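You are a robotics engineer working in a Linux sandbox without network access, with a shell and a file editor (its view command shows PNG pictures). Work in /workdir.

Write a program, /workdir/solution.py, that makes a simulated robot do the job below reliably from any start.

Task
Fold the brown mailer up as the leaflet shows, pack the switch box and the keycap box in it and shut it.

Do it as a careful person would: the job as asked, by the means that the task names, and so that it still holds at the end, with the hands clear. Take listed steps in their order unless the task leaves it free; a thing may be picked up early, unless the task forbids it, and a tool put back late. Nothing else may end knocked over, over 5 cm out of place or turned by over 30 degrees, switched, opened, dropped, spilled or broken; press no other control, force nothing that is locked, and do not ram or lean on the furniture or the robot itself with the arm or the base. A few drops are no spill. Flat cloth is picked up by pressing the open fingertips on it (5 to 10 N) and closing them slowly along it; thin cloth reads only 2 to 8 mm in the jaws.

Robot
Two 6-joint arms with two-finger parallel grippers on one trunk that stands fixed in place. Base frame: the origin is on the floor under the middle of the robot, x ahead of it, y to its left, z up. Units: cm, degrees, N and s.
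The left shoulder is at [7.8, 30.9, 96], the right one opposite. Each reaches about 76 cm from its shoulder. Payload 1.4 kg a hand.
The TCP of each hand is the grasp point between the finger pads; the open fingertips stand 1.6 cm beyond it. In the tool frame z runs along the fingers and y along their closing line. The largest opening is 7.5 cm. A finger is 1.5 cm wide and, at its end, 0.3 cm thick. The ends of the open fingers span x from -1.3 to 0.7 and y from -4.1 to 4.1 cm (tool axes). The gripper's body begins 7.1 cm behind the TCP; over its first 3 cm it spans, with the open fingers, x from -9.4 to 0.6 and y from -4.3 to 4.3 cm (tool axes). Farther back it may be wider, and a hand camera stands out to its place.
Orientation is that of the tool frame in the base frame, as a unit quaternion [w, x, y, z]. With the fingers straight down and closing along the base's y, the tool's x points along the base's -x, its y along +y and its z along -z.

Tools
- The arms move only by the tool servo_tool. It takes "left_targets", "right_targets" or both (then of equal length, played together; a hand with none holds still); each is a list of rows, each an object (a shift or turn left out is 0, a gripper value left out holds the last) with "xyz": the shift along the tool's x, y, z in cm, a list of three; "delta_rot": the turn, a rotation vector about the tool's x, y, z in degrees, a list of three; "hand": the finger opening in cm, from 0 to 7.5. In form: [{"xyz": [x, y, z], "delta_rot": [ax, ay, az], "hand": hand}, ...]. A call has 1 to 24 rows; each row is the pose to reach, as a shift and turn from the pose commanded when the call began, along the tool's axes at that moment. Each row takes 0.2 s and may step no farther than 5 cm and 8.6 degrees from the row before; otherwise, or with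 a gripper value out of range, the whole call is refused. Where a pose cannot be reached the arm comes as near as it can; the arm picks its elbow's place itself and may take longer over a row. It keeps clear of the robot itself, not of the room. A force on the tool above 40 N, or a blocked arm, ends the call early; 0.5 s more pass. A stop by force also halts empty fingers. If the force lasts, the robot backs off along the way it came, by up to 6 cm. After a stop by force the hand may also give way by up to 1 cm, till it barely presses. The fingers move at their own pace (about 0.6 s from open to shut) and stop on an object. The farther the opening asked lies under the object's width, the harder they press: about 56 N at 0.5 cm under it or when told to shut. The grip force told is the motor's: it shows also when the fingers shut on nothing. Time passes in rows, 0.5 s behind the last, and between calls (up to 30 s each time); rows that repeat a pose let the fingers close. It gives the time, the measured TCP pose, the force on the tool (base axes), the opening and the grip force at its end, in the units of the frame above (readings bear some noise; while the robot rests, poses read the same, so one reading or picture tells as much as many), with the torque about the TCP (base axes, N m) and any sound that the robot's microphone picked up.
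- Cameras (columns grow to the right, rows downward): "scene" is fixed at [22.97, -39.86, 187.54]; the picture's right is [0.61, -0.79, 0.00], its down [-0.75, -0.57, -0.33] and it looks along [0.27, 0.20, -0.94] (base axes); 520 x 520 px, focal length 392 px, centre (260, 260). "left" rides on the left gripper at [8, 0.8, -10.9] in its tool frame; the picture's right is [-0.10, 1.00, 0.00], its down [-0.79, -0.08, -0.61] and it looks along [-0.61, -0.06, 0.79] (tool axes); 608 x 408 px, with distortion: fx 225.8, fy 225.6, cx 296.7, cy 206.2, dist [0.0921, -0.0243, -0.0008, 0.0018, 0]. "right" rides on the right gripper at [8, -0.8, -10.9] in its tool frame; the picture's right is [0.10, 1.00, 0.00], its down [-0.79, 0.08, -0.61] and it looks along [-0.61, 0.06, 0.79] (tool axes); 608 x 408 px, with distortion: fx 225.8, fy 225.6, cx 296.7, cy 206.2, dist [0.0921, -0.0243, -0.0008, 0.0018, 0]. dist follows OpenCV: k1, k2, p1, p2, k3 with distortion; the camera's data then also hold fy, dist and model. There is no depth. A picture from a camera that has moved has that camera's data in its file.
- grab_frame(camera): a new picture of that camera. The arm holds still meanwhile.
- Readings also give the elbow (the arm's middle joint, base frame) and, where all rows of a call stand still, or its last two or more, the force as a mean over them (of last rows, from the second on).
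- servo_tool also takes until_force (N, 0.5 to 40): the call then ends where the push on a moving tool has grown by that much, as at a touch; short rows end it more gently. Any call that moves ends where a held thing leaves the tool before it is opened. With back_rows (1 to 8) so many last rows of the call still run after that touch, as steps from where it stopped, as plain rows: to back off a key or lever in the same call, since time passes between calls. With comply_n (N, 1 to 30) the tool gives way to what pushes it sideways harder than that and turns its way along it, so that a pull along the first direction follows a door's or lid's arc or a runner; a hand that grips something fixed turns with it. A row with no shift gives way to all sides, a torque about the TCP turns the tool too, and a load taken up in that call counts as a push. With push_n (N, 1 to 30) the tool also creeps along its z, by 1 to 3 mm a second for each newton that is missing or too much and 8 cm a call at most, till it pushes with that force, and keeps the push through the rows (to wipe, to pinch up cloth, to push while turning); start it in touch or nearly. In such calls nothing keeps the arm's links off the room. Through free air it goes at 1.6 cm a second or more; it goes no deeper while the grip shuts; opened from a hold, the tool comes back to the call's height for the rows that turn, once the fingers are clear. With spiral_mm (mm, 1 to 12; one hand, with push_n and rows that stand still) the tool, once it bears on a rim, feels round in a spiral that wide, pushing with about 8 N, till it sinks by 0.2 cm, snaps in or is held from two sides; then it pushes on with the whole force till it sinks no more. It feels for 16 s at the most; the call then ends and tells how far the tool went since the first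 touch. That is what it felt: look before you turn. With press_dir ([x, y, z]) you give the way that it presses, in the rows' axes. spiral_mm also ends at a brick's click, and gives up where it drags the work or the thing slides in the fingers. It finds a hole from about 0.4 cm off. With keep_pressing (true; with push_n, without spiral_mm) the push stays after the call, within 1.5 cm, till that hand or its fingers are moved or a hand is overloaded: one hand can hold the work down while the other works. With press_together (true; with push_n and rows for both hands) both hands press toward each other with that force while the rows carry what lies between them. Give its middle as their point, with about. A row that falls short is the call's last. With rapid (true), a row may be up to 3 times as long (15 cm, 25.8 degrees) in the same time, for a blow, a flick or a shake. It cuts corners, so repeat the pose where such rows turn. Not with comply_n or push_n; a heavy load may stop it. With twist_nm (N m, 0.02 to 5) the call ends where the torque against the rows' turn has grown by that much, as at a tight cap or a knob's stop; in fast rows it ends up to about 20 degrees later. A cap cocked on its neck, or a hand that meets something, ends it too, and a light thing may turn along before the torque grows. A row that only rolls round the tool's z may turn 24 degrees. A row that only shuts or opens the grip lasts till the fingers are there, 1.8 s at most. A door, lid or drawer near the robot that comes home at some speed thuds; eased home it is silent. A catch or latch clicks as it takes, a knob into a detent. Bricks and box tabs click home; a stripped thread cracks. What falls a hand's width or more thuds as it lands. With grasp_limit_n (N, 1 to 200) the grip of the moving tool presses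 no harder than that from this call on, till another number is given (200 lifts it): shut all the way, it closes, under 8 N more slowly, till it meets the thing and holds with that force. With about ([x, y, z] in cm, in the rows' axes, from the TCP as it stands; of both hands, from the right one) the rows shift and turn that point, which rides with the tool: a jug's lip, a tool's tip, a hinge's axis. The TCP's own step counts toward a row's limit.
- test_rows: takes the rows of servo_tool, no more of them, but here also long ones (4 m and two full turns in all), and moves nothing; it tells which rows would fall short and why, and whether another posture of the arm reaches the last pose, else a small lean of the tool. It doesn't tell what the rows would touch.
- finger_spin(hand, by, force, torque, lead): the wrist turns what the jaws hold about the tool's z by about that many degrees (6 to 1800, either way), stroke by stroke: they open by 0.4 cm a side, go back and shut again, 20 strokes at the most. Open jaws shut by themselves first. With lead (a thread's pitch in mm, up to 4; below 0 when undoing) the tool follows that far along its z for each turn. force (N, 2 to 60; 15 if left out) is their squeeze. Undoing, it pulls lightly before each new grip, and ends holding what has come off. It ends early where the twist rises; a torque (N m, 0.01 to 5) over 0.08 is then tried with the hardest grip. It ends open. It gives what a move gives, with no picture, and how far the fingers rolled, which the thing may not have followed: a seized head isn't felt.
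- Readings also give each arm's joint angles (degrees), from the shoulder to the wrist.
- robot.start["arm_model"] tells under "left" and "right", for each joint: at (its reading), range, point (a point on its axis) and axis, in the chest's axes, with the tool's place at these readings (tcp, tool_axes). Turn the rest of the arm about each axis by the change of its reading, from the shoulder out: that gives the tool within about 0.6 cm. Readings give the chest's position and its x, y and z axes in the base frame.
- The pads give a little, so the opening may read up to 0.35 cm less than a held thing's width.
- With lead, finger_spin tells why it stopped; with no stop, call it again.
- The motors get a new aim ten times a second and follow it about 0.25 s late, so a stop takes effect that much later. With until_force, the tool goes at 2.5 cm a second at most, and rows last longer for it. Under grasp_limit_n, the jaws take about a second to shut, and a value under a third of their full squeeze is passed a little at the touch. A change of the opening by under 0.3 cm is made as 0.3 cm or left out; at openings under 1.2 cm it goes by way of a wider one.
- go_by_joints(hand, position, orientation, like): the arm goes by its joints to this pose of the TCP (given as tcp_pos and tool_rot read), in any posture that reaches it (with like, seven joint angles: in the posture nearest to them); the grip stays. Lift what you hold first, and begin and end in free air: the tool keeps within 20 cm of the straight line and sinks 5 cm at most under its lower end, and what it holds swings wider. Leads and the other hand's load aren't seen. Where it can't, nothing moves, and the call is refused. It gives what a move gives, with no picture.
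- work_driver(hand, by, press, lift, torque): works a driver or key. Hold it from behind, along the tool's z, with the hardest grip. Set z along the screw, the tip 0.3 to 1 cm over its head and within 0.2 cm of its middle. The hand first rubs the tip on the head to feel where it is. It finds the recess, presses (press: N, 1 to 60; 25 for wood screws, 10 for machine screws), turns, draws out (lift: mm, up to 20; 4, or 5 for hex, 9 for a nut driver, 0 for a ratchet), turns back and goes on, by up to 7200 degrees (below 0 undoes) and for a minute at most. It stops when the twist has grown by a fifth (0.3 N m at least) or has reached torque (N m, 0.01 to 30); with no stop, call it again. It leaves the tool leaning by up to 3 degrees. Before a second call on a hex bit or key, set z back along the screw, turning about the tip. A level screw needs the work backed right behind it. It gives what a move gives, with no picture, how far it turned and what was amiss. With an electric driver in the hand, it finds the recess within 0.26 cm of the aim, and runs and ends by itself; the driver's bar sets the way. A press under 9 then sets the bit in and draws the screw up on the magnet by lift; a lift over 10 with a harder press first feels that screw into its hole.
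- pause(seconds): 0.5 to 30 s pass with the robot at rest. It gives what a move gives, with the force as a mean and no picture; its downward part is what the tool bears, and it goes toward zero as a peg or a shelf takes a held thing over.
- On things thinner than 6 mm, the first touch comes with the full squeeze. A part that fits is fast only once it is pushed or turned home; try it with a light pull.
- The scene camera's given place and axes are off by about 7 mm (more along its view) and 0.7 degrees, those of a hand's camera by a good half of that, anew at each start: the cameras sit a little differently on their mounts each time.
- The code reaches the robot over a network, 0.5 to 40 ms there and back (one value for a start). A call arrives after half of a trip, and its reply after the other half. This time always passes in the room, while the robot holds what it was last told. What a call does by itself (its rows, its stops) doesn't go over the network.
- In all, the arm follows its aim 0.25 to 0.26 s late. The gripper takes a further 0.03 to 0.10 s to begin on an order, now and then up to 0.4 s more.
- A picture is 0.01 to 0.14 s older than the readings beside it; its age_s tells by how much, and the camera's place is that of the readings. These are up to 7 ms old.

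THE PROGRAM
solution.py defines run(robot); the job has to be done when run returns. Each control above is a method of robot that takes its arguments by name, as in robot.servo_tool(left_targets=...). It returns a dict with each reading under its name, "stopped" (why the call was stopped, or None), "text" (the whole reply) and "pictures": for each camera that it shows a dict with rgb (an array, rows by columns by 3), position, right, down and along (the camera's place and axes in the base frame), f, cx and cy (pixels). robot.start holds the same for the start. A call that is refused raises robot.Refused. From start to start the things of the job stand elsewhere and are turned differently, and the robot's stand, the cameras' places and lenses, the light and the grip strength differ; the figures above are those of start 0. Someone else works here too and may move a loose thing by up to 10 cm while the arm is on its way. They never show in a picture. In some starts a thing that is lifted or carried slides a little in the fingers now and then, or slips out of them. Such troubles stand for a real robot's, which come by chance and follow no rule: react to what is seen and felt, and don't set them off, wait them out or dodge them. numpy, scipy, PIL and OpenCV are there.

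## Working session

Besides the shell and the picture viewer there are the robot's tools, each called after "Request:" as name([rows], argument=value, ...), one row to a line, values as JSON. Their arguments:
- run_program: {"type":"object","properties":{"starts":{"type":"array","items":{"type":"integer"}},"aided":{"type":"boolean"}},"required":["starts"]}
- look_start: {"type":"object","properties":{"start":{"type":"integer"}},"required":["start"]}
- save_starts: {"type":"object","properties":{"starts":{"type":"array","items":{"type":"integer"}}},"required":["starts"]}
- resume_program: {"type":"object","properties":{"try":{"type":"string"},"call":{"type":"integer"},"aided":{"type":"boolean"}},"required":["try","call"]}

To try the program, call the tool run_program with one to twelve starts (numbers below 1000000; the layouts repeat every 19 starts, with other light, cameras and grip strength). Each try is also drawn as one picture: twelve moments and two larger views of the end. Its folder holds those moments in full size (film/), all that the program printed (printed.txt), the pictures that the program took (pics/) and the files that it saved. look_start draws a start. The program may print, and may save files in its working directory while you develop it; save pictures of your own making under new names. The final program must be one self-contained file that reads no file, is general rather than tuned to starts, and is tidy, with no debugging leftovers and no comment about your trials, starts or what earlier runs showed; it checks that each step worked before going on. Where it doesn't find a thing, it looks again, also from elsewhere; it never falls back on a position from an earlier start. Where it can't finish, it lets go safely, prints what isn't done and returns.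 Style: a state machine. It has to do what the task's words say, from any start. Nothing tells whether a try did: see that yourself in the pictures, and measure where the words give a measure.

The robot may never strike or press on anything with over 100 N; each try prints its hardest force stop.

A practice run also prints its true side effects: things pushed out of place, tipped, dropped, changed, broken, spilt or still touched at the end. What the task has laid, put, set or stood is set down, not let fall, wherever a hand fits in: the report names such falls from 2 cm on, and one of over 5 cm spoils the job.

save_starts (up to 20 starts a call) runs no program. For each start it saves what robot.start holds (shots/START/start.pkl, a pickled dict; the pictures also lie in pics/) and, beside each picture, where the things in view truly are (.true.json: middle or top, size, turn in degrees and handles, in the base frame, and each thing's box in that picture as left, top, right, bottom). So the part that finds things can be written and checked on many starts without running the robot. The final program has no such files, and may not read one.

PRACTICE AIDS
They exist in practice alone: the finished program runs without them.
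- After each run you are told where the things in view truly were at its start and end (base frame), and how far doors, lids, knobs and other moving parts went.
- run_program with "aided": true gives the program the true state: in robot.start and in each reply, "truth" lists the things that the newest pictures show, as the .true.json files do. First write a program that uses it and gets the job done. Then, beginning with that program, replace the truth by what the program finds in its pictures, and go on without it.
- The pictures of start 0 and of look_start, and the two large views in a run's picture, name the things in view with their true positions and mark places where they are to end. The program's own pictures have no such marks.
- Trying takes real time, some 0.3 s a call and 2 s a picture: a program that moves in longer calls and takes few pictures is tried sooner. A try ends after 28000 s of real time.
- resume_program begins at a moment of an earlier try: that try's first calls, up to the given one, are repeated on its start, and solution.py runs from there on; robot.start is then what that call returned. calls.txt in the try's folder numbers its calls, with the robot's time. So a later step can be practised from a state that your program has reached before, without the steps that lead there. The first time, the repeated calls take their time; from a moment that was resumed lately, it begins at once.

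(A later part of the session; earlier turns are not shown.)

Request:
run_program(starts=[113,114,115,116,117,118,119,120,121,122], aided=true)

```text
start 113: the program ran to its end; ended at 864 s after 527 calls; force stops 0; side effects: none; picture: runs/130_start113/film.png
truly, at the start (base frame, cm): brown mailer middle [46.7, -5.1, 74.1], turned -65.0 degrees; switch box middle [43.2, 23.0, 74.8], turned 169.0 degrees; brown mailer inside top [47.1, -5.0, 74.3], turned -65.0 degrees; keycap box middle [44.4, -28.8, 74.8], turned -149.0 degrees; screen spray middle [44.0, 45.6, 79.5], turned -90.0 degrees; air blower middle [43.5, 52.3, 79.8], turned -90.0 degrees; red lens brush middle [43.0, 58.8, 78.8], turned -90.0 degrees; putty pot middle [52.5, 48.3, 76.9], turned -90.0 degrees; lens fluid bottle middle [53.0, 55.3, 77.4], turned -90.0 degrees; cleaning caddy middle [53.3, 52.8, 75.2], turned -90.0 degrees; folded teal t-shirt middle [56.4, -52.6, 76.9], turned -89.0 degrees; folded black t-shirt middle [58.1, -52.1, 74.9], turned -91.0 degrees; brown mailer left inner wall middle [39.2, 11.3, 74.1], turned to -0.0 degrees (shut 90.0, open 0.0); brown mailer right front ear middle [44.1, -18.2, 74.1], turned to -0.0 degrees (shut 90.0, open 0.0); brown mailer left wall top middle [40.5, 8.5, 74.1], turned to -0.0 degrees (shut 90.0, open 0.0)
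truly, at the end (base frame, cm): screen spray middle [44.0, 45.6, 79.5], turned -90.0 degrees; putty pot middle [52.5, 48.3, 76.9], turned -90.0 degrees; brown mailer right wall top middle [43.0, -8.5, 80.0], turned to 86.1 degrees (shut 90.0, open 0.0); brown mailer left wall top middle [45.5, 8.4, 80.0], turned to 86.0 degrees (shut 90.0, open 0.0); brown mailer right outer wall middle [42.9, -8.8, 77.1], turned to 89.5 degrees (shut 90.0, open 0.0); brown mailer right inner wall middle [43.1, -8.1, 77.2], turned to 93.1 degrees (shut 90.0, open 0.0); lens fluid bottle middle [53.0, 55.3, 77.4], turned -90.0 degrees; brown mailer left outer wall middle [45.5, 8.7, 77.1], turned to 89.5 degrees (shut 90.0, open 0.0); folded teal t-shirt middle [56.4, -52.6, 76.9], turned -89.0 degrees; brown mailer left inner wall middle [45.4, 8.0, 77.2], turned to 93.3 degrees (shut 90.0, open 0.0); folded black t-shirt middle [58.1, -52.1, 74.9], turned -91.0 degrees; cleaning caddy middle [53.3, 52.8, 75.2], turned -90.0 degrees; brown mailer front wall middle [39.1, 0.7, 77.0], turned to 89.2 degrees (shut 90.0, open 0.0); brown mailer tuck flap middle [39.4, 0.7, 76.9], turned to 88.1 degrees (shut 90.0, open 0.0); brown mailer lid middle [44.3, 0.0, 79.7], turned to 91.4 degrees (shut 90.0, open 0.0); brown mailer back wall middle [49.3, -0.8, 77.1], turned to 91.2 degrees (shut 90.0, open 0.0)
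truly, parts that move: brown mailer left inner wall turns from 90 (shut) to 0 (open) degrees: -0 at the start, -0 to 110.1 on the way, 93.3 at the end; brown mailer right front ear turns from 90 (shut) to 0 (open) degrees: -0 at the start, -13.8 to 169.1 on the way, 89.5 at the end; brown mailer left wall top turns from 90 (shut) to 0 (open) degrees: -0 at the start, -0 to 87.2 on the way, 86 at the end; brown mailer front wall turns from 90 (shut) to 0 (open) degrees: 0 at the start, 0 to 143 on the way, 89.2 at the end; brown mailer left outer wall turns from 90 (shut) to 0 (open) degrees: -0 at the start, -0 to 90 on the way, 89.5 at the end; brown mailer left front ear turns from 90 (shut) to 0 (open) degrees: -0 at the start, -16 to 168.8 on the way, 89.5 at the end; brown mailer left back ear turns from 90 (shut) to 0 (open) degrees: 0 at the start, -23.2 to 149.8 on the way, 89.5 at the end; brown mailer right outer wall turns from 90 (shut) to 0 (open) degrees: -0 at the start, -0 to 90.4 on the way, 89.5 at the end
Done: the mailer is folded, packed and shut.

start 114: the program ran to its end; ended at 830 s after 507 calls; force stops 0; side effects: none; picture: runs/130_start114/film.png
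truly, at the start (base frame, cm): brown mailer middle [44.0, -6.3, 74.1], turned -85.0 degrees; switch box middle [48.4, 21.3, 74.8], turned -147.0 degrees; brown mailer inside top [44.4, -6.3, 74.3], turned -85.0 degrees; keycap box middle [46.2, -34.2, 74.8], turned 161.0 degrees; red lens brush middle [38.0, 53.8, 78.8], turned -90.0 degrees; air blower middle [38.5, 47.3, 79.8], turned -90.0 degrees; screen spray middle [39.0, 40.6, 79.5], turned -90.0 degrees; swab tube middle [47.0, 55.6, 78.5], turned -90.0 degrees; lens fluid bottle middle [48.0, 50.3, 77.4], turned -90.0 degrees; putty pot middle [47.5, 43.3, 76.9], turned -90.0 degrees; cleaning caddy middle [48.3, 47.8, 75.2], turned -90.0 degrees; folded teal t-shirt middle [51.4, -57.6, 76.9], turned -89.0 degrees; folded black t-shirt middle [53.1, -57.1, 74.9], turned -91.0 degrees; thumb nut middle [56.3, 74.2, 83.7], turned -90.0 degrees; scrap tray middle [58.5, 65.5, 75.2], turned -90.0 degrees; battery cell middle [56.3, 77.1, 78.1], turned -90.0 degrees
truly, at the end (base frame, cm): brown mailer middle [44.4, -0.1, 74.1], turned -101.0 degrees; putty pot middle [47.5, 43.3, 76.9], turned -90.0 degrees; cleaning caddy middle [48.3, 47.8, 75.2], turned -90.0 degrees; brown mailer right wall top middle [42.7, -8.5, 80.0], turned to 85.4 degrees (shut 90.0, open 0.0); brown mailer left wall top middle [46.1, 8.2, 80.0], turned to 87.3 degrees (shut 90.0, open 0.0); brown mailer right outer wall middle [42.7, -8.8, 77.1], turned to 89.5 degrees (shut 90.0, open 0.0); brown mailer right inner wall middle [42.8, -8.1, 77.2], turned to 93.9 degrees (shut 90.0, open 0.0); brown mailer right lid wing middle [43.1, -7.3, 77.6], turned to 100.6 degrees (shut 90.0, open 0.0); folded teal t-shirt middle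 [51.4, -57.6, 76.9], turned -89.0 degrees; brown mailer left outer wall middle [46.2, 8.5, 77.1], turned to 89.5 degrees (shut 90.0, open 0.0); brown mailer left inner wall middle [46.1, 7.8, 77.2], turned to 92.0 degrees (shut 90.0, open 0.0); folded black t-shirt middle [53.1, -57.1, 74.9], turned -91.0 degrees; brown mailer front wall middle [39.4, 0.9, 77.0], turned to 89.2 degrees (shut 90.0, open 0.0); brown mailer tuck flap middle [39.6, 0.8, 76.9], turned to 88.1 degrees (shut 90.0, open 0.0); brown mailer lid middle [44.5, -0.1, 79.7], turned to 91.4 degrees (shut 90.0, open 0.0); brown mailer back wall middle [49.4, -1.1, 77.1], turned to 91.2 degrees (shut 90.0, open 0.0)
truly, parts that move: brown mailer right front ear turns from 90 (shut) to 0 (open) degrees: -0 at the start, -14.5 to 137.1 on the way, 89.4 at the end; brown mailer front wall turns from 90 (shut) to 0 (open) degrees: 0 at the start, 0 to 143.4 on the way, 89.2 at the end; brown mailer left inner wall turns from 90 (shut) to 0 (open) degrees: -0 at the start, -0 to 107 on the way, 92 at the end; brown mailer right outer wall turns from 90 (shut) to 0 (open) degrees: -0 at the start, -0 to 90.3 on the way, 89.5 at the end; brown mailer left wall top turns from 90 (shut) to 0 (open) degrees: -0 at the start, -0 to 88 on the way, 87.3 at the end; brown mailer right wall top turns from 90 (shut) to 0 (open) degrees: -0 at the start, -0 to 90.4 on the way, 85.4 at the end; brown mailer left front ear turns from 90 (shut) to 0 (open) degrees: -0 at the start, -17 to 169.2 on the way, 89.4 at the end; brown mailer right inner wall turns from 90 (shut) to 0 (open) degrees: -0 at the start, -0 to 108.5 on the way, 93.9 at the end
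Done: the mailer is folded, packed and shut.

start 115: the program ran to its end; ended at 1012 s after 638 calls; force stops 0; side effects: none; picture: runs/130_start115/film.png
truly, at the start (base frame, cm): brown mailer middle [41.5, 15.3, 74.1], turned -64.0 degrees; switch box middle [41.6, 42.0, 74.8], turned -6.0 degrees; brown mailer inside top [41.9, 15.5, 74.3], turned -64.0 degrees; keycap box middle [43.0, -14.0, 74.8], turned 79.0 degrees; brown mailer left inner wall middle [33.7, 31.7, 74.1], turned to -0.0 degrees (shut 90.0, open 0.0); brown mailer left wall top middle [35.0, 28.8, 74.1], turned to -0.0 degrees (shut 90.0, open 0.0); brown mailer left outer wall middle [36.4, 25.9, 74.1], turned to -0.0 degrees (shut 90.0, open 0.0); brown mailer left back ear middle [44.0, 28.4, 74.1], turned to 0.0 degrees (shut 90.0, open 0.0); brown mailer right front ear middle [39.0, 2.2, 74.1], turned to -0.0 degrees (shut 90.0, open 0.0); brown mailer left front ear middle [29.7, 21.6, 74.1], turned to -0.0 degrees (shut 90.0, open 0.0); brown mailer front wall middle [34.3, 11.9, 74.1], turned to 0.0 degrees (shut 90.0, open 0.0); brown mailer left lid wing middle [51.7, 31.1, 74.1], turned to 0.0 degrees (shut 90.0, open 0.0); brown mailer back wall middle [48.8, 18.8, 74.1], turned to -0.0 degrees (shut 90.0, open 0.0); brown mailer right outer wall middle [46.6, 4.7, 74.1], turned to -0.0 degrees (shut 90.0, open 0.0); brown mailer right wall top middle [48.0, 1.8, 74.1], turned to -0.0 degrees (shut 90.0, open 0.0); brown mailer right inner wall middle [49.3, -1.0, 74.1], turned to -0.0 degrees (shut 90.0, open 0.0)
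truly, at the end (base frame, cm): folded teal t-shirt middle [51.4, -37.6, 76.9], turned -89.0 degrees; folded black t-shirt middle [53.1, -37.1, 74.9], turned -91.0 degrees; brown mailer left wall top middle [45.5, 13.7, 80.0], turned to 87.1 degrees (shut 90.0, open 0.0); brown mailer left outer wall middle [45.5, 14.0, 77.1], turned to 89.5 degrees (shut 90.0, open 0.0); brown mailer left inner wall middle [45.4, 13.3, 77.2], turned to 92.1 degrees (shut 90.0, open 0.0); brown mailer front wall middle [39.2, 6.0, 77.0], turned to 89.2 degrees (shut 90.0, open 0.0); brown mailer lid middle [44.4, 5.2, 79.7], turned to 91.4 degrees (shut 90.0, open 0.0); brown mailer right wall top middle [43.2, -3.2, 80.0], turned to 85.1 degrees (shut 90.0, open 0.0); brown mailer right outer wall middle [43.1, -3.5, 77.1], turned to 89.5 degrees (shut 90.0, open 0.0); brown mailer right inner wall middle [43.2, -2.8, 77.2], turned to 94.2 degrees (shut 90.0, open 0.0); brown mailer right lid wing middle [43.4, -2.0, 77.6], turned to 100.4 degrees (shut 90.0, open 0.0); brown mailer back wall middle [49.4, 4.6, 77.1], turned to 91.2 degrees (shut 90.0, open 0.0)
truly, parts that move: brown mailer left inner wall turns from 90 (shut) to 0 (open) degrees: -0 at the start, -0 to 108 on the way, 92.1 at the end; brown mailer left wall top turns from 90 (shut) to 0 (open) degrees: -0 at the start, -0 to 91 on the way, 87.1 at the end; brown mailer left outer wall turns from 90 (shut) to 0 (open) degrees: -0 at the start, -0 to 89.8 on the way, 89.5 at the end; brown mailer left back ear turns from 90 (shut) to 0 (open) degrees: 0 at the start, -23.6 to 146.7 on the way, 89.5 at the end; brown mailer right front ear turns from 90 (shut) to 0 (open) degrees: -0 at the start, -13.4 to 167.5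 on the way, 89.4 at the end; brown mailer left front ear turns from 90 (shut) to 0 (open) degrees: -0 at the start, -15.9 to 168.5 on the way, 89.4 at the end; brown mailer front wall turns from 90 (shut) to 0 (open) degrees: 0 at the start, 0 to 142.9 on the way, 89.2 at the end; brown mailer left lid wing turns from 90 (shut) to 0 (open) degrees: 0 at the start, -3.2 to 172 on the way, 100.6 at the end
bend_flap: right hand out of reach, approached as far as the arm can: row 1 (row 1: the arm can't take that pose from this posture; short by 0.0 cm and 3.0 degrees)
Done: the mailer is folded, packed and shut.

start 116: the program ran to its end; ended at 833 s after 499 calls; force stops 0; side effects: none; picture: runs/130_start116/film.png
truly, at the start (base frame, cm): brown mailer middle [48.2, 6.2, 74.1], turned -62.0 degrees; switch box middle [37.7, 38.3, 74.8], turned -56.0 degrees; brown mailer inside top [48.5, 6.4, 74.3], turned -62.0 degrees; keycap box middle [44.9, -15.7, 74.8], turned 8.0 degrees; screen spray middle [39.0, 60.6, 79.5], turned -90.0 degrees; folded teal t-shirt middle [51.4, -37.6, 76.9], turned -89.0 degrees; folded black t-shirt middle [53.1, -37.1, 74.9], turned -91.0 degrees; air blower middle [38.5, 67.3, 79.8], turned -90.0 degrees; red lens brush middle [38.0, 73.8, 78.8], turned -90.0 degrees; putty pot middle [47.5, 63.3, 76.9], turned -90.0 degrees; swab tube middle [47.0, 75.6, 78.5], turned -90.0 degrees; brown mailer left inner wall middle [39.8, 22.3, 74.1], turned to -0.0 degrees (shut 90.0, open 0.0); cleaning caddy middle [48.3, 67.8, 75.2], turned -90.0 degrees; brown mailer left wall top middle [41.2, 19.5, 74.1], turned to -0.0 degrees (shut 90.0, open 0.0); brown mailer right front ear middle [46.2, -7.0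, 74.1], turned to -0.0 degrees (shut 90.0, open 0.0)
truly, at the end (base frame, cm): folded teal t-shirt middle [51.4, -37.6, 76.9], turned -89.0 degrees; folded black t-shirt middle [53.1, -37.1, 74.9], turned -91.0 degrees; brown mailer left wall top middle [44.1, 13.6, 80.0], turned to 86.4 degrees (shut 90.0, open 0.0); brown mailer left outer wall middle [44.2, 13.9, 77.1], turned to 89.5 degrees (shut 90.0, open 0.0); brown mailer left inner wall middle [44.1, 13.2, 77.2], turned to 92.9 degrees (shut 90.0, open 0.0); brown mailer right wall top middle [42.1, -3.4, 80.0], turned to 85.9 degrees (shut 90.0, open 0.0); brown mailer front wall middle [38.0, 5.7, 77.0], turned to 89.2 degrees (shut 90.0, open 0.0); brown mailer lid middle [43.2, 5.1, 79.7], turned to 91.4 degrees (shut 90.0, open 0.0); brown mailer right outer wall middle [42.1, -3.7, 77.1], turned to 89.5 degrees (shut 90.0, open 0.0); brown mailer right inner wall middle [42.2, -3.0, 77.2], turned to 93.3 degrees (shut 90.0, open 0.0); brown mailer back wall middle [48.2, 4.5, 77.1], turned to 91.2 degrees (shut 90.0, open 0.0)
truly, parts that move: brown mailer left inner wall turns from 90 (shut) to 0 (open) degrees: -0 at the start, -0 to 108.6 on the way, 92.9 at the end; brown mailer left wall top turns from 90 (shut) to 0 (open) degrees: -0 at the start, -0 to 87.2 on the way, 86.4 at the end; brown mailer right front ear turns from 90 (shut) to 0 (open) degrees: -0 at the start, -12.3 to 168.8 on the way, 89.4 at the end; brown mailer left front ear turns from 90 (shut) to 0 (open) degrees: -0 at the start, -14.4 to 168.5 on the way, 89.4 at the end; brown mailer left outer wall turns from 90 (shut) to 0 (open) degrees: -0 at the start, -0 to 90 on the way, 89.5 at the end; brown mailer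 front wall turns from 90 (shut) to 0 (open) degrees: 0 at the start, 0 to 142.3 on the way, 89.2 at the end; brown mailer left back ear turns from 90 (shut) to 0 (open) degrees: 0 at the start, -23.4 to 148.2 on the way, 89.5 at the end; brown mailer back wall turns from 90 (shut) to 0 (open) degrees: -0 at the start, -0 to 145.1 on the way, 91.2 at the end
Done: the mailer is folded, packed and shut.

start 117: the program ran to its end; ended at 908 s after 546 calls; force stops 0; side effects: none; picture: runs/130_start117/film.png
truly, at the start (base frame, cm): brown mailer middle [41.4, -9.5, 74.1], turned -67.0 degrees; switch box middle [32.0, 27.0, 74.8], turned 64.0 degrees; brown mailer inside top [41.8, -9.3, 74.3], turned -67.0 degrees; keycap box middle [36.8, -28.8, 74.8], turned 11.0 degrees; brown mailer right front ear middle [38.3, -22.4, 74.1], turned to -0.0 degrees (shut 90.0, open 0.0); brown mailer left inner wall middle [34.4, 7.3, 74.1], turned to -0.0 degrees (shut 90.0, open 0.0); brown mailer left wall top middle [35.6, 4.4, 74.1], turned to -0.0 degrees (shut 90.0, open 0.0); brown mailer left outer wall middle [36.8, 1.4, 74.1], turned to -0.0 degrees (shut 90.0, open 0.0); brown mailer right outer wall middle [46.0, -20.3, 74.1], turned to -0.0 degrees (shut 90.0, open 0.0); brown mailer right wall top middle [47.2, -23.3, 74.1], turned to -0.0 degrees (shut 90.0, open 0.0); brown mailer front wall middle [34.0, -12.6, 74.1], turned to 0.0 degrees (shut 90.0, open 0.0); brown mailer left front ear middle [29.9, -2.6, 74.1], turned to -0.0 degrees (shut 90.0, open 0.0); brown mailer right inner wall middle [48.4, -26.2, 74.1], turned to -0.0 degrees (shut 90.0, open 0.0); brown mailer left back ear middle [44.5, 3.5, 74.1], turned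 to 0.0 degrees (shut 90.0, open 0.0); brown mailer right back ear middle [52.9, -16.3, 74.1], turned to 0.0 degrees (shut 90.0, open 0.0); brown mailer left lid wing middle [52.3, 5.8, 74.1], turned to 0.0 degrees (shut 90.0, open 0.0)
truly, at the end (base frame, cm): screen spray middle [34.0, 45.6, 79.5], turned -90.0 degrees; putty pot middle [42.5, 48.3, 76.9], turned -90.0 degrees; air blower middle [33.5, 52.3, 79.8], turned -90.0 degrees; folded teal t-shirt middle [46.4, -52.6, 76.9], turned -89.0 degrees; red lens brush middle [33.0, 58.8, 78.8], turned -90.0 degrees; folded black t-shirt middle [48.1, -52.1, 74.9], turned -91.0 degrees; cleaning caddy middle [43.3, 52.8, 75.2], turned -90.0 degrees; brown mailer right wall top middle [42.7, -8.9, 80.0], turned to 84.8 degrees (shut 90.0, open 0.0); brown mailer left wall top middle [46.3, 7.8, 80.0], turned to 86.6 degrees (shut 90.0, open 0.0); brown mailer right outer wall middle [42.6, -9.2, 77.1], turned to 89.5 degrees (shut 90.0, open 0.0); brown mailer right inner wall middle [42.7, -8.5, 77.2], turned to 94.4 degrees (shut 90.0, open 0.0); brown mailer right lid wing middle [43.0, -7.7, 77.6], turned to 100.7 degrees (shut 90.0, open 0.0); brown mailer left outer wall middle [46.4, 8.1, 77.1], turned to 89.5 degrees (shut 90.0, open 0.0); brown mailer left inner wall middle [46.3, 7.4, 77.2], turned to 92.7 degrees (shut 90.0, open 0.0); brown mailer left lid wing middle [46.2, 6.6, 77.6], turned to 100.5 degrees (shut 90.0, open 0.0); brown mailer front wall middle [39.4, 0.6, 77.0], turned to 89.3 degrees (shut 90.0, open 0.0)
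truly, parts that move: brown mailer right front ear turns from 90 (shut) to 0 (open) degrees: -0 at the start, -14.1 to 129.3 on the way, 89.4 at the end; brown mailer left inner wall turns from 90 (shut) to 0 (open) degrees: -0 at the start, -0 to 108.4 on the way, 92.7 at the end; brown mailer left wall top turns from 90 (shut) to 0 (open) degrees: -0 at the start, -0.2 to 98.2 on the way, 86.6 at the end; brown mailer left outer wall turns from 90 (shut) to 0 (open) degrees: -0 at the start, -0 to 90.4 on the way, 89.5 at the end; brown mailer right outer wall turns from 90 (shut) to 0 (open) degrees: -0 at the start, -0 to 90.4 on the way, 89.5 at the end; brown mailer right wall top turns from 90 (shut) to 0 (open) degrees: -0 at the start, -0 to 89.8 on the way, 84.8 at the end; brown mailer front wall turns from 90 (shut) to 0 (open) degrees: 0 at the start, 0 to 143.2 on the way, 89.3 at the end; brown mailer left front ear turns from 90 (shut) to 0 (open) degrees: -0 at the start, -16.7 to 168.2 on the way, 89.4 at the end
Done: the mailer is folded, packed and shut.

start 118: the program ran to its end; ended at 937 s after 580 calls; force stops 0; side effects: none; picture: runs/130_start118/film.png
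truly, at the start (base frame, cm): brown mailer middle [43.6, -2.8, 74.1], turned -94.0 degrees; switch box middle [50.5, 25.8, 74.8], turned -172.0 degrees; brown mailer inside top [44.0, -2.8, 74.3], turned -94.0 degrees; keycap box middle [44.3, -28.6, 74.8], turned 38.0 degrees; screen spray middle [44.0, 45.6, 79.5], turned -90.0 degrees; air blower middle [43.5, 52.3, 79.8], turned -90.0 degrees; red lens brush middle [43.0, 58.8, 78.8], turned -90.0 degrees; folded teal t-shirt middle [56.4, -52.6, 76.9], turned -89.0 degrees; putty pot middle [52.5, 48.3, 76.9], turned -90.0 degrees; folded black t-shirt middle [58.1, -52.1, 74.9], turned -91.0 degrees; lens fluid bottle middle [53.0, 55.3, 77.4], turned -90.0 degrees; cleaning caddy middle [53.3, 52.8, 75.2], turned -90.0 degrees; brown mailer right inner wall middle [42.3, -20.9, 74.1], turned to -0.0 degrees (shut 90.0, open 0.0); brown mailer left inner wall middle [44.9, 15.3, 74.1], turned to -0.0 degrees (shut 90.0, open 0.0); brown mailer right wall top middle [42.5, -17.7, 74.1], turned to -0.0 degrees (shut 90.0, open 0.0); brown mailer left wall top middle [44.7, 12.2, 74.1], turned to -0.0 degrees (shut 90.0, open 0.0)
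truly, at the end (base frame, cm): brown mailer right wall top middle [43.4, -6.8, 80.0], turned to 86.2 degrees (shut 90.0, open 0.0); brown mailer left wall top middle [44.9, 10.2, 80.0], turned to 86.5 degrees (shut 90.0, open 0.0); brown mailer right outer wall middle [43.4, -7.1, 77.1], turned to 89.5 degrees (shut 90.0, open 0.0); brown mailer right inner wall middle [43.4, -6.4, 77.2], turned to 93.0 degrees (shut 90.0, open 0.0); folded teal t-shirt middle [56.4, -52.6, 76.9], turned -89.0 degrees; brown mailer right lid wing middle [43.6, -5.6, 77.6], turned to 100.6 degrees (shut 90.0, open 0.0); brown mailer left outer wall middle [44.9, 10.5, 77.1], turned to 89.5 degrees (shut 90.0, open 0.0); brown mailer left inner wall middle [44.8, 9.8, 77.2], turned to 92.8 degrees (shut 90.0, open 0.0); brown mailer left lid wing middle [44.9, 9.0, 77.6], turned to 100.6 degrees (shut 90.0, open 0.0); folded black t-shirt middle [58.1, -52.1, 74.9], turned -91.0 degrees; cleaning caddy middle [53.3, 52.8, 75.2], turned -90.0 degrees; brown mailer front wall middle [39.0, 2.2, 77.0], turned to 89.2 degrees (shut 90.0, open 0.0); brown mailer lid middle [44.2, 1.7, 79.7], turned to 91.4 degrees (shut 90.0, open 0.0); brown mailer back wall middle [49.2, 1.3, 77.1], turned to 91.2 degrees (shut 90.0, open 0.0)
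truly, parts that move: brown mailer right inner wall turns from 90 (shut) to 0 (open) degrees: -0 at the start, -0 to 106.9 on the way, 93 at the end; brown mailer left inner wall turns from 90 (shut) to 0 (open) degrees: -0 at the start, -0 to 110.6 on the way, 92.8 at the end; brown mailer right wall top turns from 90 (shut) to 0 (open) degrees: -0 at the start, -0 to 91 on the way, 86.2 at the end; brown mailer left wall top turns from 90 (shut) to 0 (open) degrees: -0 at the start, -0 to 90.5 on the way, 86.5 at the end; brown mailer right front ear turns from 90 (shut) to 0 (open) degrees: -0 at the start, -13.5 to 169.2 on the way, 89.4 at the end; brown mailer left front ear turns from 90 (shut) to 0 (open) degrees: -0 at the start, -16 to 168.4 on the way, 89.4 at the end; brown mailer right outer wall turns from 90 (shut) to 0 (open) degrees: -0 at the start, -0.1 to 90.4 on the way, 89.5 at the end; brown mailer left outer wall turns from 90 (shut) to 0 (open) degrees: -0 at the start, -0 to 90.1 on the way, 89.5 at the end
fold_front: the fingers are held up on their way to the front wall
fold_front: the fingers are held up on their way to the front wall
Done: the mailer is folded, packed and shut.

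start 119: the program ran to its end; ended at 869 s after 546 calls; force stops 0; side effects: none; picture: runs/130_start119/film.png
truly, at the start (base frame, cm): brown mailer middle [49.3, -16.3, 74.1], turned -76.0 degrees; switch box middle [39.6, 17.6, 74.8], turned -26.0 degrees; brown mailer inside top [49.7, -16.2, 74.3], turned -76.0 degrees; keycap box middle [37.9, -34.7, 74.8], turned -22.0 degrees; brown mailer left front ear middle [39.0, -7.9, 74.1], turned to -0.0 degrees (shut 90.0, open 0.0); brown mailer left inner wall middle [44.8, 1.3, 74.1], turned to -0.0 degrees (shut 90.0, open 0.0); brown mailer front wall middle [41.5, -18.3, 74.1], turned to 0.0 degrees (shut 90.0, open 0.0); brown mailer left wall top middle [45.6, -1.8, 74.1], turned to -0.0 degrees (shut 90.0, open 0.0); brown mailer right front ear middle [44.3, -28.7, 74.1], turned to -0.0 degrees (shut 90.0, open 0.0); brown mailer left outer wall middle [46.4, -4.9, 74.1], turned to -0.0 degrees (shut 90.0, open 0.0); brown mailer right outer wall middle [52.2, -27.7, 74.1], turned to -0.0 degrees (shut 90.0, open 0.0); brown mailer right wall top middle [53.0, -30.8, 74.1], turned to -0.0 degrees (shut 90.0, open 0.0); brown mailer left back ear middle [54.3, -3.9, 74.1], turned to 0.0 degrees (shut 90.0, open 0.0); brown mailer right inner wall middle [53.8, -33.9, 74.1], turned to -0.0 degrees (shut 90.0, open 0.0); brown mailer back wall middle [57.1, -14.3, 74.1], turned to -0.0 degrees (shut 90.0, open 0.0); brown mailer right back ear middle [59.6, -24.7, 74.1], turned to 0.0 degrees (shut 90.0, open 0.0)
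truly, at the end (base frame, cm): cleaning caddy middle [48.3, 47.8, 75.2], turned -90.0 degrees; brown mailer right wall top middle [43.6, -9.0, 80.0], turned to 84.2 degrees (shut 90.0, open 0.0); brown mailer left wall top middle [46.7, 7.7, 80.0], turned to 86.9 degrees (shut 90.0, open 0.0); brown mailer right outer wall middle [43.5, -9.4, 77.1], turned to 89.5 degrees (shut 90.0, open 0.0); brown mailer right inner wall middle [43.7, -8.7, 77.2], turned to 95.0 degrees (shut 90.0, open 0.0); folded teal t-shirt middle [51.4, -57.6, 76.9], turned -89.0 degrees; brown mailer left outer wall middle [46.8, 8.1, 77.1], turned to 89.5 degrees (shut 90.0, open 0.0); brown mailer left inner wall middle [46.6, 7.4, 77.2], turned to 92.4 degrees (shut 90.0, open 0.0); folded black t-shirt middle [53.1, -57.1, 74.9], turned -91.0 degrees; brown mailer left lid wing middle [46.6, 6.5, 77.6], turned to 100.6 degrees (shut 90.0, open 0.0); brown mailer front wall middle [40.0, 0.3, 77.0], turned to 89.3 degrees (shut 90.0, open 0.0); brown mailer lid middle [45.2, -0.7, 79.7], turned to 91.5 degrees (shut 90.0, open 0.0); brown mailer back wall middle [50.1, -1.6, 77.1], turned to 91.2 degrees (shut 90.0, open 0.0)
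truly, parts that move: brown mailer left front ear turns from 90 (shut) to 0 (open) degrees: -0 at the start, -14.8 to 168.8 on the way, 89.4 at the end; brown mailer left inner wall turns from 90 (shut) to 0 (open) degrees: -0 at the start, -0 to 108.7 on the way, 92.4 at the end; brown mailer front wall turns from 90 (shut) to 0 (open) degrees: 0 at the start, 0 to 142.6 on the way, 89.3 at the end; brown mailer left wall top turns from 90 (shut) to 0 (open) degrees: -0 at the start, -0 to 88 on the way, 86.9 at the end; brown mailer right front ear turns from 90 (shut) to 0 (open) degrees: -0 at the start, -12.9 to 168.5 on the way, 89.5 at the end; brown mailer left outer wall turns from 90 (shut) to 0 (open) degrees: -0 at the start, -0 to 90.4 on the way, 89.5 at the end; brown mailer right outer wall turns from 90 (shut) to 0 (open) degrees: -0 at the start, -0 to 90.4 on the way, 89.5 at the end; brown mailer right wall top turns from 90 (shut) to 0 (open) degrees: -0 at the start, -0 to 87.9 on the way, 84.2 at the end
Done: the mailer is folded, packed and shut.

start 120: the program ran to its end; ended at 884 s after 541 calls; force stops 0; side effects: none; picture: runs/130_start120/film.png
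truly, at the start (base frame, cm): brown mailer middle [44.2, 7.6, 74.1], turned -142.0 degrees; switch box middle [38.7, 27.8, 74.8], turned 11.0 degrees; brown mailer inside top [44.5, 7.3, 74.3], turned -142.0 degrees; keycap box middle [39.7, -25.6, 74.8], turned -6.0 degrees; brown mailer right inner wall middle [29.8, -3.5, 74.1], turned to -0.0 degrees (shut 90.0, open 0.0); brown mailer right wall top middle [32.3, -1.6, 74.1], turned to -0.0 degrees (shut 90.0, open 0.0); brown mailer right outer wall middle [34.9, 0.4, 74.1], turned to -0.0 degrees (shut 90.0, open 0.0); brown mailer right back ear middle [40.5, -5.2, 74.1], turned to 0.0 degrees (shut 90.0, open 0.0); brown mailer right front ear middle [30.9, 7.3, 74.1], turned to -0.0 degrees (shut 90.0, open 0.0); brown mailer front wall middle [39.3, 13.9, 74.1], turned to 0.0 degrees (shut 90.0, open 0.0); brown mailer right lid wing middle [46.2, -11.1, 74.1], turned to 0.0 degrees (shut 90.0, open 0.0); brown mailer back wall middle [49.1, 1.2, 74.1], turned to -0.0 degrees (shut 90.0, open 0.0); brown mailer left front ear middle [47.9, 20.4, 74.1], turned to -0.0 degrees (shut 90.0, open 0.0); brown mailer lid middle [53.9, -5.1, 74.1], turned to -0.0 degrees (shut 90.0, open 0.0); brown mailer left outer wall middle [53.5, 14.7, 74.1], turned to -0.0 degrees (shut 90.0, open 0.0); brown mailer left wall top middle [56.1, 16.7, 74.1], turned to -0.0 degrees (shut 90.0, open 0.0)
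truly, at the end (base frame, cm): folded teal t-shirt middle [51.4, -47.6, 76.9], turned -89.0 degrees; folded black t-shirt middle [53.1, -47.1, 74.9], turned -91.0 degrees; brown mailer right wall top middle [43.2, -7.8, 80.0], turned to 85.3 degrees (shut 90.0, open 0.0); brown mailer right outer wall middle [43.1, -8.2, 77.1], turned to 89.5 degrees (shut 90.0, open 0.0); brown mailer left wall top middle [45.6, 9.0, 80.0], turned to 86.9 degrees (shut 90.0, open 0.0); brown mailer right inner wall middle [43.2, -7.4, 77.2], turned to 94.0 degrees (shut 90.0, open 0.0); brown mailer right lid wing middle [43.5, -6.7, 77.6], turned to 100.4 degrees (shut 90.0, open 0.0); brown mailer left outer wall middle [45.6, 9.4, 77.1], turned to 89.5 degrees (shut 90.0, open 0.0); brown mailer left inner wall middle [45.5, 8.7, 77.2], turned to 92.4 degrees (shut 90.0, open 0.0); brown mailer lid middle [44.4, 0.6, 79.7], turned to 91.4 degrees (shut 90.0, open 0.0); brown mailer front wall middle [39.3, 1.3, 77.0], turned to 89.2 degrees (shut 90.0, open 0.0); brown mailer back wall middle [49.4, -0.1, 77.1], turned to 91.2 degrees (shut 90.0, open 0.0)
truly, parts that move: brown mailer right inner wall turns from 90 (shut) to 0 (open) degrees: -0 at the start, -0 to 108.1 on the way, 94 at the end; brown mailer right wall top turns from 90 (shut) to 0 (open) degrees: -0 at the start, -0.1 to 87.5 on the way, 85.3 at the end; brown mailer right outer wall turns from 90 (shut) to 0 (open) degrees: -0 at the start, -0 to 90.3 on the way, 89.5 at the end; brown mailer right back ear turns from 90 (shut) to 0 (open) degrees: 0 at the start, -24.2 to 141.6 on the way, 89.5 at the end; brown mailer right front ear turns from 90 (shut) to 0 (open) degrees: -0 at the start, -13.1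 to 145.3 on the way, 89.4 at the end; brown mailer front wall turns from 90 (shut) to 0 (open) degrees: 0 at the start, 0 to 142.7 on the way, 89.2 at the end; brown mailer right lid wing turns from 90 (shut) to 0 (open) degrees: 0 at the start, 0 to 172 on the way, 100.4 at the end; brown mailer back wall turns from 90 (shut) to 0 (open) degrees: -0 at the start, -0.1 to 145.2 on the way, 91.2 at the end
bend_flap: right hand out of reach, approached as far as the arm can: row 1 (row 1: the arm can't take that pose from this posture; short by 0.0 cm and 3.0 degrees)
Done: the mailer is folded, packed and shut.

start 121: the program ran to its end; ended at 928 s after 568 calls; force stops 1, the hardest at 40 N; side effects: none; picture: runs/130_start121/film.png
truly, at the start (base frame, cm): brown mailer middle [44.6, 8.9, 74.1], turned -105.0 degrees; switch box middle [38.7, 35.5, 74.8], turned 1.0 degrees; brown mailer inside top [45.0, 8.8, 74.3], turned -105.0 degrees; keycap box middle [37.2, -21.1, 74.8], turned 3.0 degrees; brown mailer left front ear middle [39.8, 21.4, 74.1], turned to -0.0 degrees (shut 90.0, open 0.0); brown mailer right front ear middle [34.1, 0.7, 74.1], turned to -0.0 degrees (shut 90.0, open 0.0); brown mailer right inner wall middle [39.7, -8.5, 74.1], turned to -0.0 degrees (shut 90.0, open 0.0); brown mailer front wall middle [36.9, 11.1, 74.1], turned to 0.0 degrees (shut 90.0, open 0.0); brown mailer right wall top middle [40.6, -5.5, 74.1], turned to -0.0 degrees (shut 90.0, open 0.0); brown mailer right outer wall middle [41.4, -2.4, 74.1], turned to -0.0 degrees (shut 90.0, open 0.0); brown mailer left outer wall middle [47.7, 20.3, 74.1], turned to -0.0 degrees (shut 90.0, open 0.0); brown mailer left wall top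 middle [48.6, 23.4, 74.1], turned to -0.0 degrees (shut 90.0, open 0.0); brown mailer left inner wall middle [49.4, 26.4, 74.1], turned to -0.0 degrees (shut 90.0, open 0.0); brown mailer right back ear middle [49.3, -3.5, 74.1], turned to 0.0 degrees (shut 90.0, open 0.0); brown mailer left back ear middle [55.1, 17.2, 74.1], turned to 0.0 degrees (shut 90.0, open 0.0); brown mailer back wall middle [52.4, 6.8, 74.1], turned to -0.0 degrees (shut 90.0, open 0.0)
truly, at the end (base frame, cm): folded teal t-shirt middle [51.4, -42.6, 76.9], turned -89.0 degrees; screen spray middle [39.0, 55.6, 79.5], turned -90.0 degrees; folded black t-shirt middle [53.1, -42.1, 74.9], turned -91.0 degrees; brown mailer left wall top middle [47.3, 8.3, 80.0], turned to 86.5 degrees (shut 90.0, open 0.0); brown mailer right wall top middle [44.2, -8.5, 80.0], turned to 85.0 degrees (shut 90.0, open 0.0); putty pot middle [47.5, 58.3, 76.9], turned -90.0 degrees; air blower middle [38.5, 62.3, 79.8], turned -90.0 degrees; brown mailer left outer wall middle [47.4, 8.6, 77.1], turned to 89.5 degrees (shut 90.0, open 0.0); brown mailer right outer wall middle [44.1, -8.8, 77.1], turned to 89.5 degrees (shut 90.0, open 0.0); brown mailer left inner wall middle [47.3, 7.9, 77.2], turned to 92.7 degrees (shut 90.0, open 0.0); brown mailer right inner wall middle [44.2, -8.1, 77.2], turned to 94.3 degrees (shut 90.0, open 0.0); brown mailer left lid wing middle [47.2, 7.1, 77.6], turned to 100.5 degrees (shut 90.0, open 0.0); brown mailer right lid wing middle [44.5, -7.3, 77.6], turned to 100.6 degrees (shut 90.0, open 0.0); brown mailer front wall middle [40.7, 0.9, 77.0], turned to 89.3 degrees (shut 90.0, open 0.0); red lens brush middle [38.0, 68.8, 78.8], turned -90.0 degrees; lens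 fluid bottle middle [48.0, 65.3, 77.4], turned -90.0 degrees
truly, parts that move: brown mailer left front ear turns from 90 (shut) to 0 (open) degrees: -0 at the start, -15.9 to 168.8 on the way, 89.4 at the end; brown mailer right front ear turns from 90 (shut) to 0 (open) degrees: -0 at the start, -13.7 to 132.8 on the way, 89.4 at the end; brown mailer right inner wall turns from 90 (shut) to 0 (open) degrees: -0 at the start, -0 to 107.6 on the way, 94.3 at the end; brown mailer front wall turns from 90 (shut) to 0 (open) degrees: 0 at the start, 0 to 143 on the way, 89.3 at the end; brown mailer right wall top turns from 90 (shut) to 0 (open) degrees: -0 at the start, -0 to 87.1 on the way, 85 at the end; brown mailer right outer wall turns from 90 (shut) to 0 (open) degrees: -0 at the start, -0 to 90.3 on the way, 89.5 at the end; brown mailer left outer wall turns from 90 (shut) to 0 (open) degrees: -0 at the start, -0 to 90.4 on the way, 89.5 at the end; brown mailer left wall top turns from 90 (shut) to 0 (open) degrees: -0 at the start, -0 to 97.1 on the way, 86.5 at the end
fold_front: the fingers are held up on their way to the front wall
Done: the mailer is folded, packed and shut.

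start 122: the program ran to its end; ended at 860 s after 516 calls; force stops 0; side effects: none; picture: runs/130_start122/film.png
truly, at the start (base frame, cm): brown mailer middle [48.2, -2.8, 74.1], turned -76.0 degrees; switch box middle [53.2, 27.2, 74.8], turned 153.0 degrees; brown mailer inside top [48.6, -2.7, 74.3], turned -76.0 degrees; keycap box middle [52.0, -28.7, 74.8], turned -35.0 degrees; screen spray middle [44.0, 45.6, 79.5], turned -90.0 degrees; air blower middle [43.5, 52.3, 79.8], turned -90.0 degrees; red lens brush middle [43.0, 58.8, 78.8], turned -90.0 degrees; putty pot middle [52.5, 48.3, 76.9], turned -90.0 degrees; lens fluid bottle middle [53.0, 55.3, 77.4], turned -90.0 degrees; folded teal t-shirt middle [56.4, -52.6, 76.9], turned -89.0 degrees; folded black t-shirt middle [58.1, -52.1, 74.9], turned -91.0 degrees; cleaning caddy middle [53.3, 52.8, 75.2], turned -90.0 degrees; brown mailer left inner wall middle [44.0, 14.8, 74.1], turned to -0.0 degrees (shut 90.0, open 0.0); brown mailer right front ear middle [43.1, -15.1, 74.1], turned to -0.0 degrees (shut 90.0, open 0.0)
truly, at the end (base frame, cm): brown mailer middle [44.7, 0.1, 74.1], turned -98.0 degrees; putty pot middle [52.5, 48.3, 76.9], turned -90.0 degrees; brown mailer right wall top middle [43.6, -8.3, 80.0], turned to 85.6 degrees (shut 90.0, open 0.0); brown mailer left wall top middle [45.9, 8.6, 80.0], turned to 87.7 degrees (shut 90.0, open 0.0); brown mailer right outer wall middle [43.6, -8.6, 77.1], turned to 89.5 degrees (shut 90.0, open 0.0); brown mailer right inner wall middle [43.7, -7.9, 77.2], turned to 93.6 degrees (shut 90.0, open 0.0); brown mailer right lid wing middle [43.9, -7.1, 77.6], turned to 100.4 degrees (shut 90.0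, open 0.0); brown mailer left outer wall middle [45.9, 8.9, 77.1], turned to 89.5 degrees (shut 90.0, open 0.0); folded teal t-shirt middle [56.4, -52.6, 76.9], turned -89.0 degrees; brown mailer left inner wall middle [45.8, 8.2, 77.2], turned to 91.6 degrees (shut 90.0, open 0.0); brown mailer left lid wing middle [45.8, 7.4, 77.6], turned to 100.6 degrees (shut 90.0, open 0.0); folded black t-shirt middle [58.1, -52.1, 74.9], turned -91.0 degrees; cleaning caddy middle [53.3, 52.8, 75.2], turned -90.0 degrees; brown mailer front wall middle [39.6, 0.8, 77.0], turned to 89.2 degrees (shut 90.0, open 0.0); brown mailer lid middle [44.8, 0.1, 79.7], turned to 91.4 degrees (shut 90.0, open 0.0); brown mailer back wall middle [49.8, -0.5, 77.1], turned to 91.2 degrees (shut 90.0, open 0.0)
truly, parts that move: brown mailer left inner wall turns from 90 (shut) to 0 (open) degrees: -0 at the start, -0 to 109.3 on the way, 91.6 at the end; brown mailer right front ear turns from 90 (shut) to 0 (open) degrees: -0 at the start, -14.3 to 167 on the way, 89.5 at the end; brown mailer left front ear turns from 90 (shut) to 0 (open) degrees: -0 at the start, -16.7 to 168.4 on the way, 89.5 at the end; brown mailer left wall top turns from 90 (shut) to 0 (open) degrees: -0 at the start, -0 to 97.7 on the way, 87.7 at the end; brown mailer front wall turns from 90 (shut) to 0 (open) degrees: 0 at the start, 0 to 143.3 on the way, 89.2 at the end; brown mailer left outer wall turns from 90 (shut) to 0 (open) degrees: -0 at the start, -0 to 89.9 on the way, 89.5 at the end; brown mailer right outer wall turns from 90 (shut) to 0 (open) degrees: -0 at the start, -0 to 90.4 on the way, 89.5 at the end; brown mailer right wall top turns from 90 (shut) to 0 (open) degrees: -0 at the start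, -0 to 91.7 on the way, 85.6 at the end
Done: the mailer is folded, packed and shut.
```

```bash
cd /workdir; for r in runs/130_*; do echo "## $r $(grep -c '^==' $r/log.txt)"; grep "SAY\|FAIL\|^END\|== inspect\|== press_lid" $r/log.txt | cut -c1-125; done
```

```text
## runs/130_start113 23
== inspect call 519 t851 M44.2,0.0,-8 B=91 be+=90 be-=90 T=88 F=89 fe+=90 i+=93 L=91 o+=90 w+=101
  SAY 527 Done: the mailer is folded, packed and shut.
END 527 M44.2,0.0,-8 be-=90 fe+=90 fe-=90 i-=93 o-=90 w-=100 swi 44.5,-0.1,75.1 key 44.4,0.0,76.8
## runs/130_start114 23
== inspect call 499 t817 M44.4,-0.1,-11 be+=90 be-=90 T=88 F=89 fe+=89 i+=92 L=91 o+=90 o-=90 w+=100
  SAY 507 Done: the mailer is folded, packed and shut.
END 507 M44.4,-0.1,-11 fe+=89 fe-=89 i-=94 o-=90 swi 44.5,-0.3,75.1 key 44.4,-0.1,76.8
## runs/130_start115 28
  SAY 474 bend_flap: right hand out of reach, approached as far as the arm can: row 1 (row 1: the arm can't take that pose fr
== inspect call 630 t999 M44.3,5.3,-8 B=91 be+=90 be-=90 T=88 F=89 fe+=89 i+=92 L=91 o+=90 o-=90 w+=101
  SAY 638 Done: the mailer is folded, packed and shut.
END 638 M44.3,5.3,-8 be+=90 T=88 F=89 fe+=89 i+=92 L=91 o+=90 w+=101 swi 44.7,5.3,75.1 key 44.7,5.3,76.8
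## runs/130_start116 23
== inspect call 491 t820 M43.1,5.1,-7 be+=90 be-=90 T=88 F=89 fe+=89 i+=93 L=91 o+=90 o-=90 w+=100
  SAY 499 Done: the mailer is folded, packed and shut.
END 499 M43.1,5.1,-7 be+=90 T=88 F=89 fe+=89 i+=93 o+=90 w+=100 swi 43.3,5.0,75.1 key 43.1,4.9,76.8
## runs/130_start117 25
== inspect call 538 t895 M44.5,-0.6,-12 B=91 be+=90 T=88 F=89 fe+=89 i+=93 L=92 o+=90 o-=90 w+=100
  SAY 546 Done: the mailer is folded, packed and shut.
END 546 M44.5,-0.6,-12 o-=90 swi 44.5,-0.5,75.1 key 44.4,-0.6,76.8
## runs/130_start118 27
  SAY 112 fold_front: the fingers are held up on their way to the front wall
  SAY 127 fold_front: the fingers are held up on their way to the front wall
== inspect call 572 t924 M44.1,1.7,-5 be+=90 be-=90 T=88 F=89 fe+=89 i+=93 L=91 o+=90 o-=90 w+=101
  SAY 580 Done: the mailer is folded, packed and shut.
END 580 M44.1,1.7,-5 fe+=89 fe-=89 i-=93 o-=90 w-=101 swi 44.4,1.6,75.1 key 44.5,1.2,76.8
## runs/130_start119 23
== inspect call 538 t856 M45.1,-0.6,-10 be+=90 be-=90 T=88 F=89 fe+=89 i+=92 L=92 o+=90 o-=90 w+=101
  SAY 546 Done: the mailer is folded, packed and shut.
END 546 M45.1,-0.6,-10 fe+=89 fe-=90 i-=95 o-=90 w-=100 swi 45.3,-0.9,75.1 key 45.0,-0.9,76.8
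## runs/130_start120 26
  SAY 387 bend_flap: right hand out of reach, approached as far as the arm can: row 1 (row 1: the arm can't take that pose fr
== inspect call 533 t871 M44.4,0.6,-8 be+=90 be-=90 T=88 F=89 fe+=90 i+=92 L=91 o+=90 o-=90 w+=100
  SAY 541 Done: the mailer is folded, packed and shut.
END 541 M44.4,0.6,-8 be-=90 fe+=90 fe-=89 i-=94 o-=90 w-=100 swi 44.7,0.6,75.1 key 44.5,0.5,76.8
## runs/130_start121 27
  SAY 94 fold_front: the fingers are held up on their way to the front wall
== inspect call 560 t916 M45.7,-0.1,-11 be+=90 be-=90 T=88 F=89 fe+=89 i+=93 L=92 o+=90 o-=90 w+=100
  SAY 568 Done: the mailer is folded, packed and shut.
END 568 M45.7,-0.1,-11 fe+=89 fe-=89 i+=93 o+=90 o-=90 swi 46.2,0.1,75.1 key 45.7,-0.3,76.8
## runs/130_start122 23
== inspect call 508 t847 M44.7,0.1,-8 be+=90 be-=90 T=88 F=89 fe+=90 i+=92 L=91 o+=90 o-=90 w+=101
  SAY 516 Done: the mailer is folded, packed and shut.
END 516 M44.7,0.1,-8 be-=90 fe+=90 fe-=90 i-=94 o+=90 o-=90 w-=100 swi 45.0,0.1,75.1 key 45.1,0.1,76.8
```

```bash
cd /workdir && cp -r src src_bak_1040 && sed -n '/def check_pinch/,/def fold_back/p' src/e_job.py; dev/tr 130_start118 98 142 | cut -c1-120 | grep -v "look\|go_b\|park\|overl"; dev/tr 130_start121 88 95 | cut -c1-120; grep "  call" runs/130_start121/log.txt | grep -i force | cut -c1-150
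```

```text
    def check_pinch(self, hand, what, least=0.1, most=0.45):
        if not least < hand.arm.gap < most:
            raise Setback(f"the jaws read {hand.arm.gap:.2f} cm at {what}")
        if np.linalg.norm(hand.arm.miss()) > 1.8:
            raise Setback(f"the fingers are held up on their way to {what}")

    def lift_front(self):
        """Bend the front wall up off the table by its ear."""
        hand = self.left

        def ear(angle, grip=0):
            return Aim(hand.on("front_ear", -7.4, 10.7, MID, front_ear=42, front=angle), rot(V, angle) @ slant(48, 42), grip)
        self.hold_floor(self.right, -3)
        self.take_ear(hand, "front", -7.4, slant(46, 40), 60)
        hand.go(*gripping(ear(0), 0, 5))
        self.check_pinch(hand, "the front ear")
        hand.go(*(ear(angle).shifted(0, 0, -min(angle / 15, 2) * UP) for angle in (15, 30, 45, 58, 68)), speed=4)
        hand.go(ear(50), *gripping(ear(33), 0, 1), *gripping(ear(33), 3, 3), backed(ear(33, 3), 6), speed=8)
        hand.expect(12, front=27, front_ear=24)
        self.leave(self.right)
        self.park(self.right)
        self.look(hand)

    @staticmethod
    def front_grip(angle, grip=0, down=0.0, r=2.2, aside=False):
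        """A pinch on the front wall, r from its crease; aside leaves room for the other hand."""
        (c, s), (v, r, inward) = polar(angle), (4.5, max(r, 3), 42) if aside else (3, r, 28)
        return Aim((-5.15 - r * c, v, MID + r * s), rot(V, max(angle, 45) - 90) @ crosswise(inward), grip, -down * UP)

    def hold_front(self, hand, aside=False):
        """Pinch the front wall, coming down along it from its edge."""
        def at(angle, grip=0, r=2.2):
            return self.front_grip(angle, grip, r=r, aside=aside)
        self.approach(hand, at(hand.angle("front"), r=7.5).shifted(vec(0, 3, 5), 4.5))
        angle = hand.angle("front")
        hand.go(at(angle, 4.5, 7.3), settle=True)
        hand.holding = True
        hand.go(at(angle + 2, 4.5, 5), at(max(angle, 40), 2.6, 3.6), at(max(angle, 45), 1.8), *gripping(at(max(angle, 45)), 0), speed=6)
        self.check_pinch(hand, "the front wall")

    def carry(self, hand, goal, aim):
        """Slide the mailer, held with the hand at aim, to a pose."""
        path, start = [], self.mailer.pose.copy()
        for self.mailer.pose in np.linspace(start, goal, 2 + int(abs(goal[2] - start[2]) / 12))[1:]:
            path.append(hand.world(aim))
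        hand.travel(*path, speed=8, settle=True)

    def fold_front(self):
        """Turn the mailer by its front wall, and bend the wall well over so that it stays up."""
        hand = self.left
        self.hold_front(hand)
        hand.go(self.front_grip(60, down=2), self.front_grip(75, down=2), speed=5)
        self.carry(hand, (*self.spot, TURN), self.front_grip(60))
        hand.go(*(self.front_grip(angle, down=3) for angle in (75, 100, 120, 135, 146)), speed=4)
        self.robot.pause(seconds=14)
        hand.go(self.front_grip(120, down=2), self.front_grip(88, down=1), speed=4)
        self.leave(hand)
        hand.expect(8, front=85, front_ear=0)
        self.approach(hand, Aim((0, 17, 13), slant(20, 5), 4.5))

    def fold_back(self):
99 take_ear:1242 l(-7.4,13.4,2.0) e(0,-0.2,-0.1) g3.36 
100 take_ear:1242 l(-7.4,13.5,2.0) e(0,0,-0.1) g3.36 
101 take_ear:1243 l(-7.3,10.1,1.7) e(0.1,0.1,-0.2) g3.36 fe+=26
102 lift_front:1261 l(-7.3,10.3,1.6) e(0.1,0.2,0) g0.21 fe+=42
103 lift_front:1263 l(-4.3,10.4,3.3) e(0.4,0.3,0.5) g0.21 F=67
104 lift_front:1264 l(-7.8,13.5,7.3) e(0.1,0.1,0) g3.00 F=31 fe+=24
105 let_go:974 r(-5.5,7.0,9.4) e(-0.1,0.2,-0.1) g00 
108 approach:959 l(-11.7,6.1,8.7) e(-0.1,0.1,-0.2) g4.50 
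111 hold_front:1282 l(-11.2,3.0,4.0) e(0.2,0,0.1) g4.50 
112 hold_front:1284 l(-5.5,2.3,3.0) e(1.2,-0.7,1.2) g0.27 M48.4,0.5,-1 t2 F=40
113 let_go:974 l(-12.8,7.5,8.1) e(0.1,-0.2,0.2) g2.55 M48.4,0.6,-1 F=31
114 withdraw:1803 l(-12.9,7.8,18.0) e(0.1,0.1,0) g2.55 
122 approach:959 l(-11.7,6.1,8.9) e(-0.2,0.1,-0.2) g4.47 
125 hold_front:1282 l(-11.3,3.1,4.2) e(0,0.1,0.2) g4.47 
126 hold_front:1282 l(-11.4,3.0,3.9) e(-0.1,0,-0.1) g4.47 
127 hold_front:1284 l(-5.6,2.2,2.9) e(1.1,-0.8,1.2) g0.27 M50.6,-0.1,-1 t2 F=40
128 let_go:974 l(-12.9,7.6,8.1) e(0,-0.1,0.1) g2.55 M50.5,-0.1,-1 F=31
129 withdraw:1803 l(-13.0,7.5,18.0) e(-0.1,-0.2,0.1) g2.55 
137 approach:959 l(-11.7,6.0,9.0) e(-0.2,0,-0.1) g4.50 
140 hold_front:1282 l(-11.3,2.9,4.2) e(0.1,-0.1,0.2) g4.50 
141 hold_front:1282 l(-11.3,3.0,4.0) e(0.1,0,0) g4.50 
142 hold_front:1284 l(-5.7,2.5,2.9) e(1.0,-0.5,1.2) g0.27 M52.6,-0.6,0 t2 F=40
89 look:935 grab M47.4,1.3,-6
90 hold_front:1282 l(-11.5,2.8,3.7) e(0.1,-0.2,0.2) g4.50 
91 hold_front:1282 l(-11.9,3.1,3.2) e(-0.3,0.1,-0.4) g4.50 
92 hold_front:1282 l(-11.6,3.2,3.2) e(0,0.2,-0.3) g4.50 
93 hold_front:1282 l(-11.3,2.9,3.8) e(0.3,-0.1,0.2) g4.50 
94 hold_front:1284 l(-5.5,2.1,2.9) e(1.2,-0.9,1.2) g0.27 M50.1,0.5,-5 F=41
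95 let_go:974 l(-12.8,7.6,7.8) e(0.1,-0.1,-0.2) g2.55 M49.9,0.7,-5 F=30
  call 79 ['stopped in row 5 (left hand): the force on the tool passed its limit at 40 N (the readings are from after the stop); the commanded pose is
```

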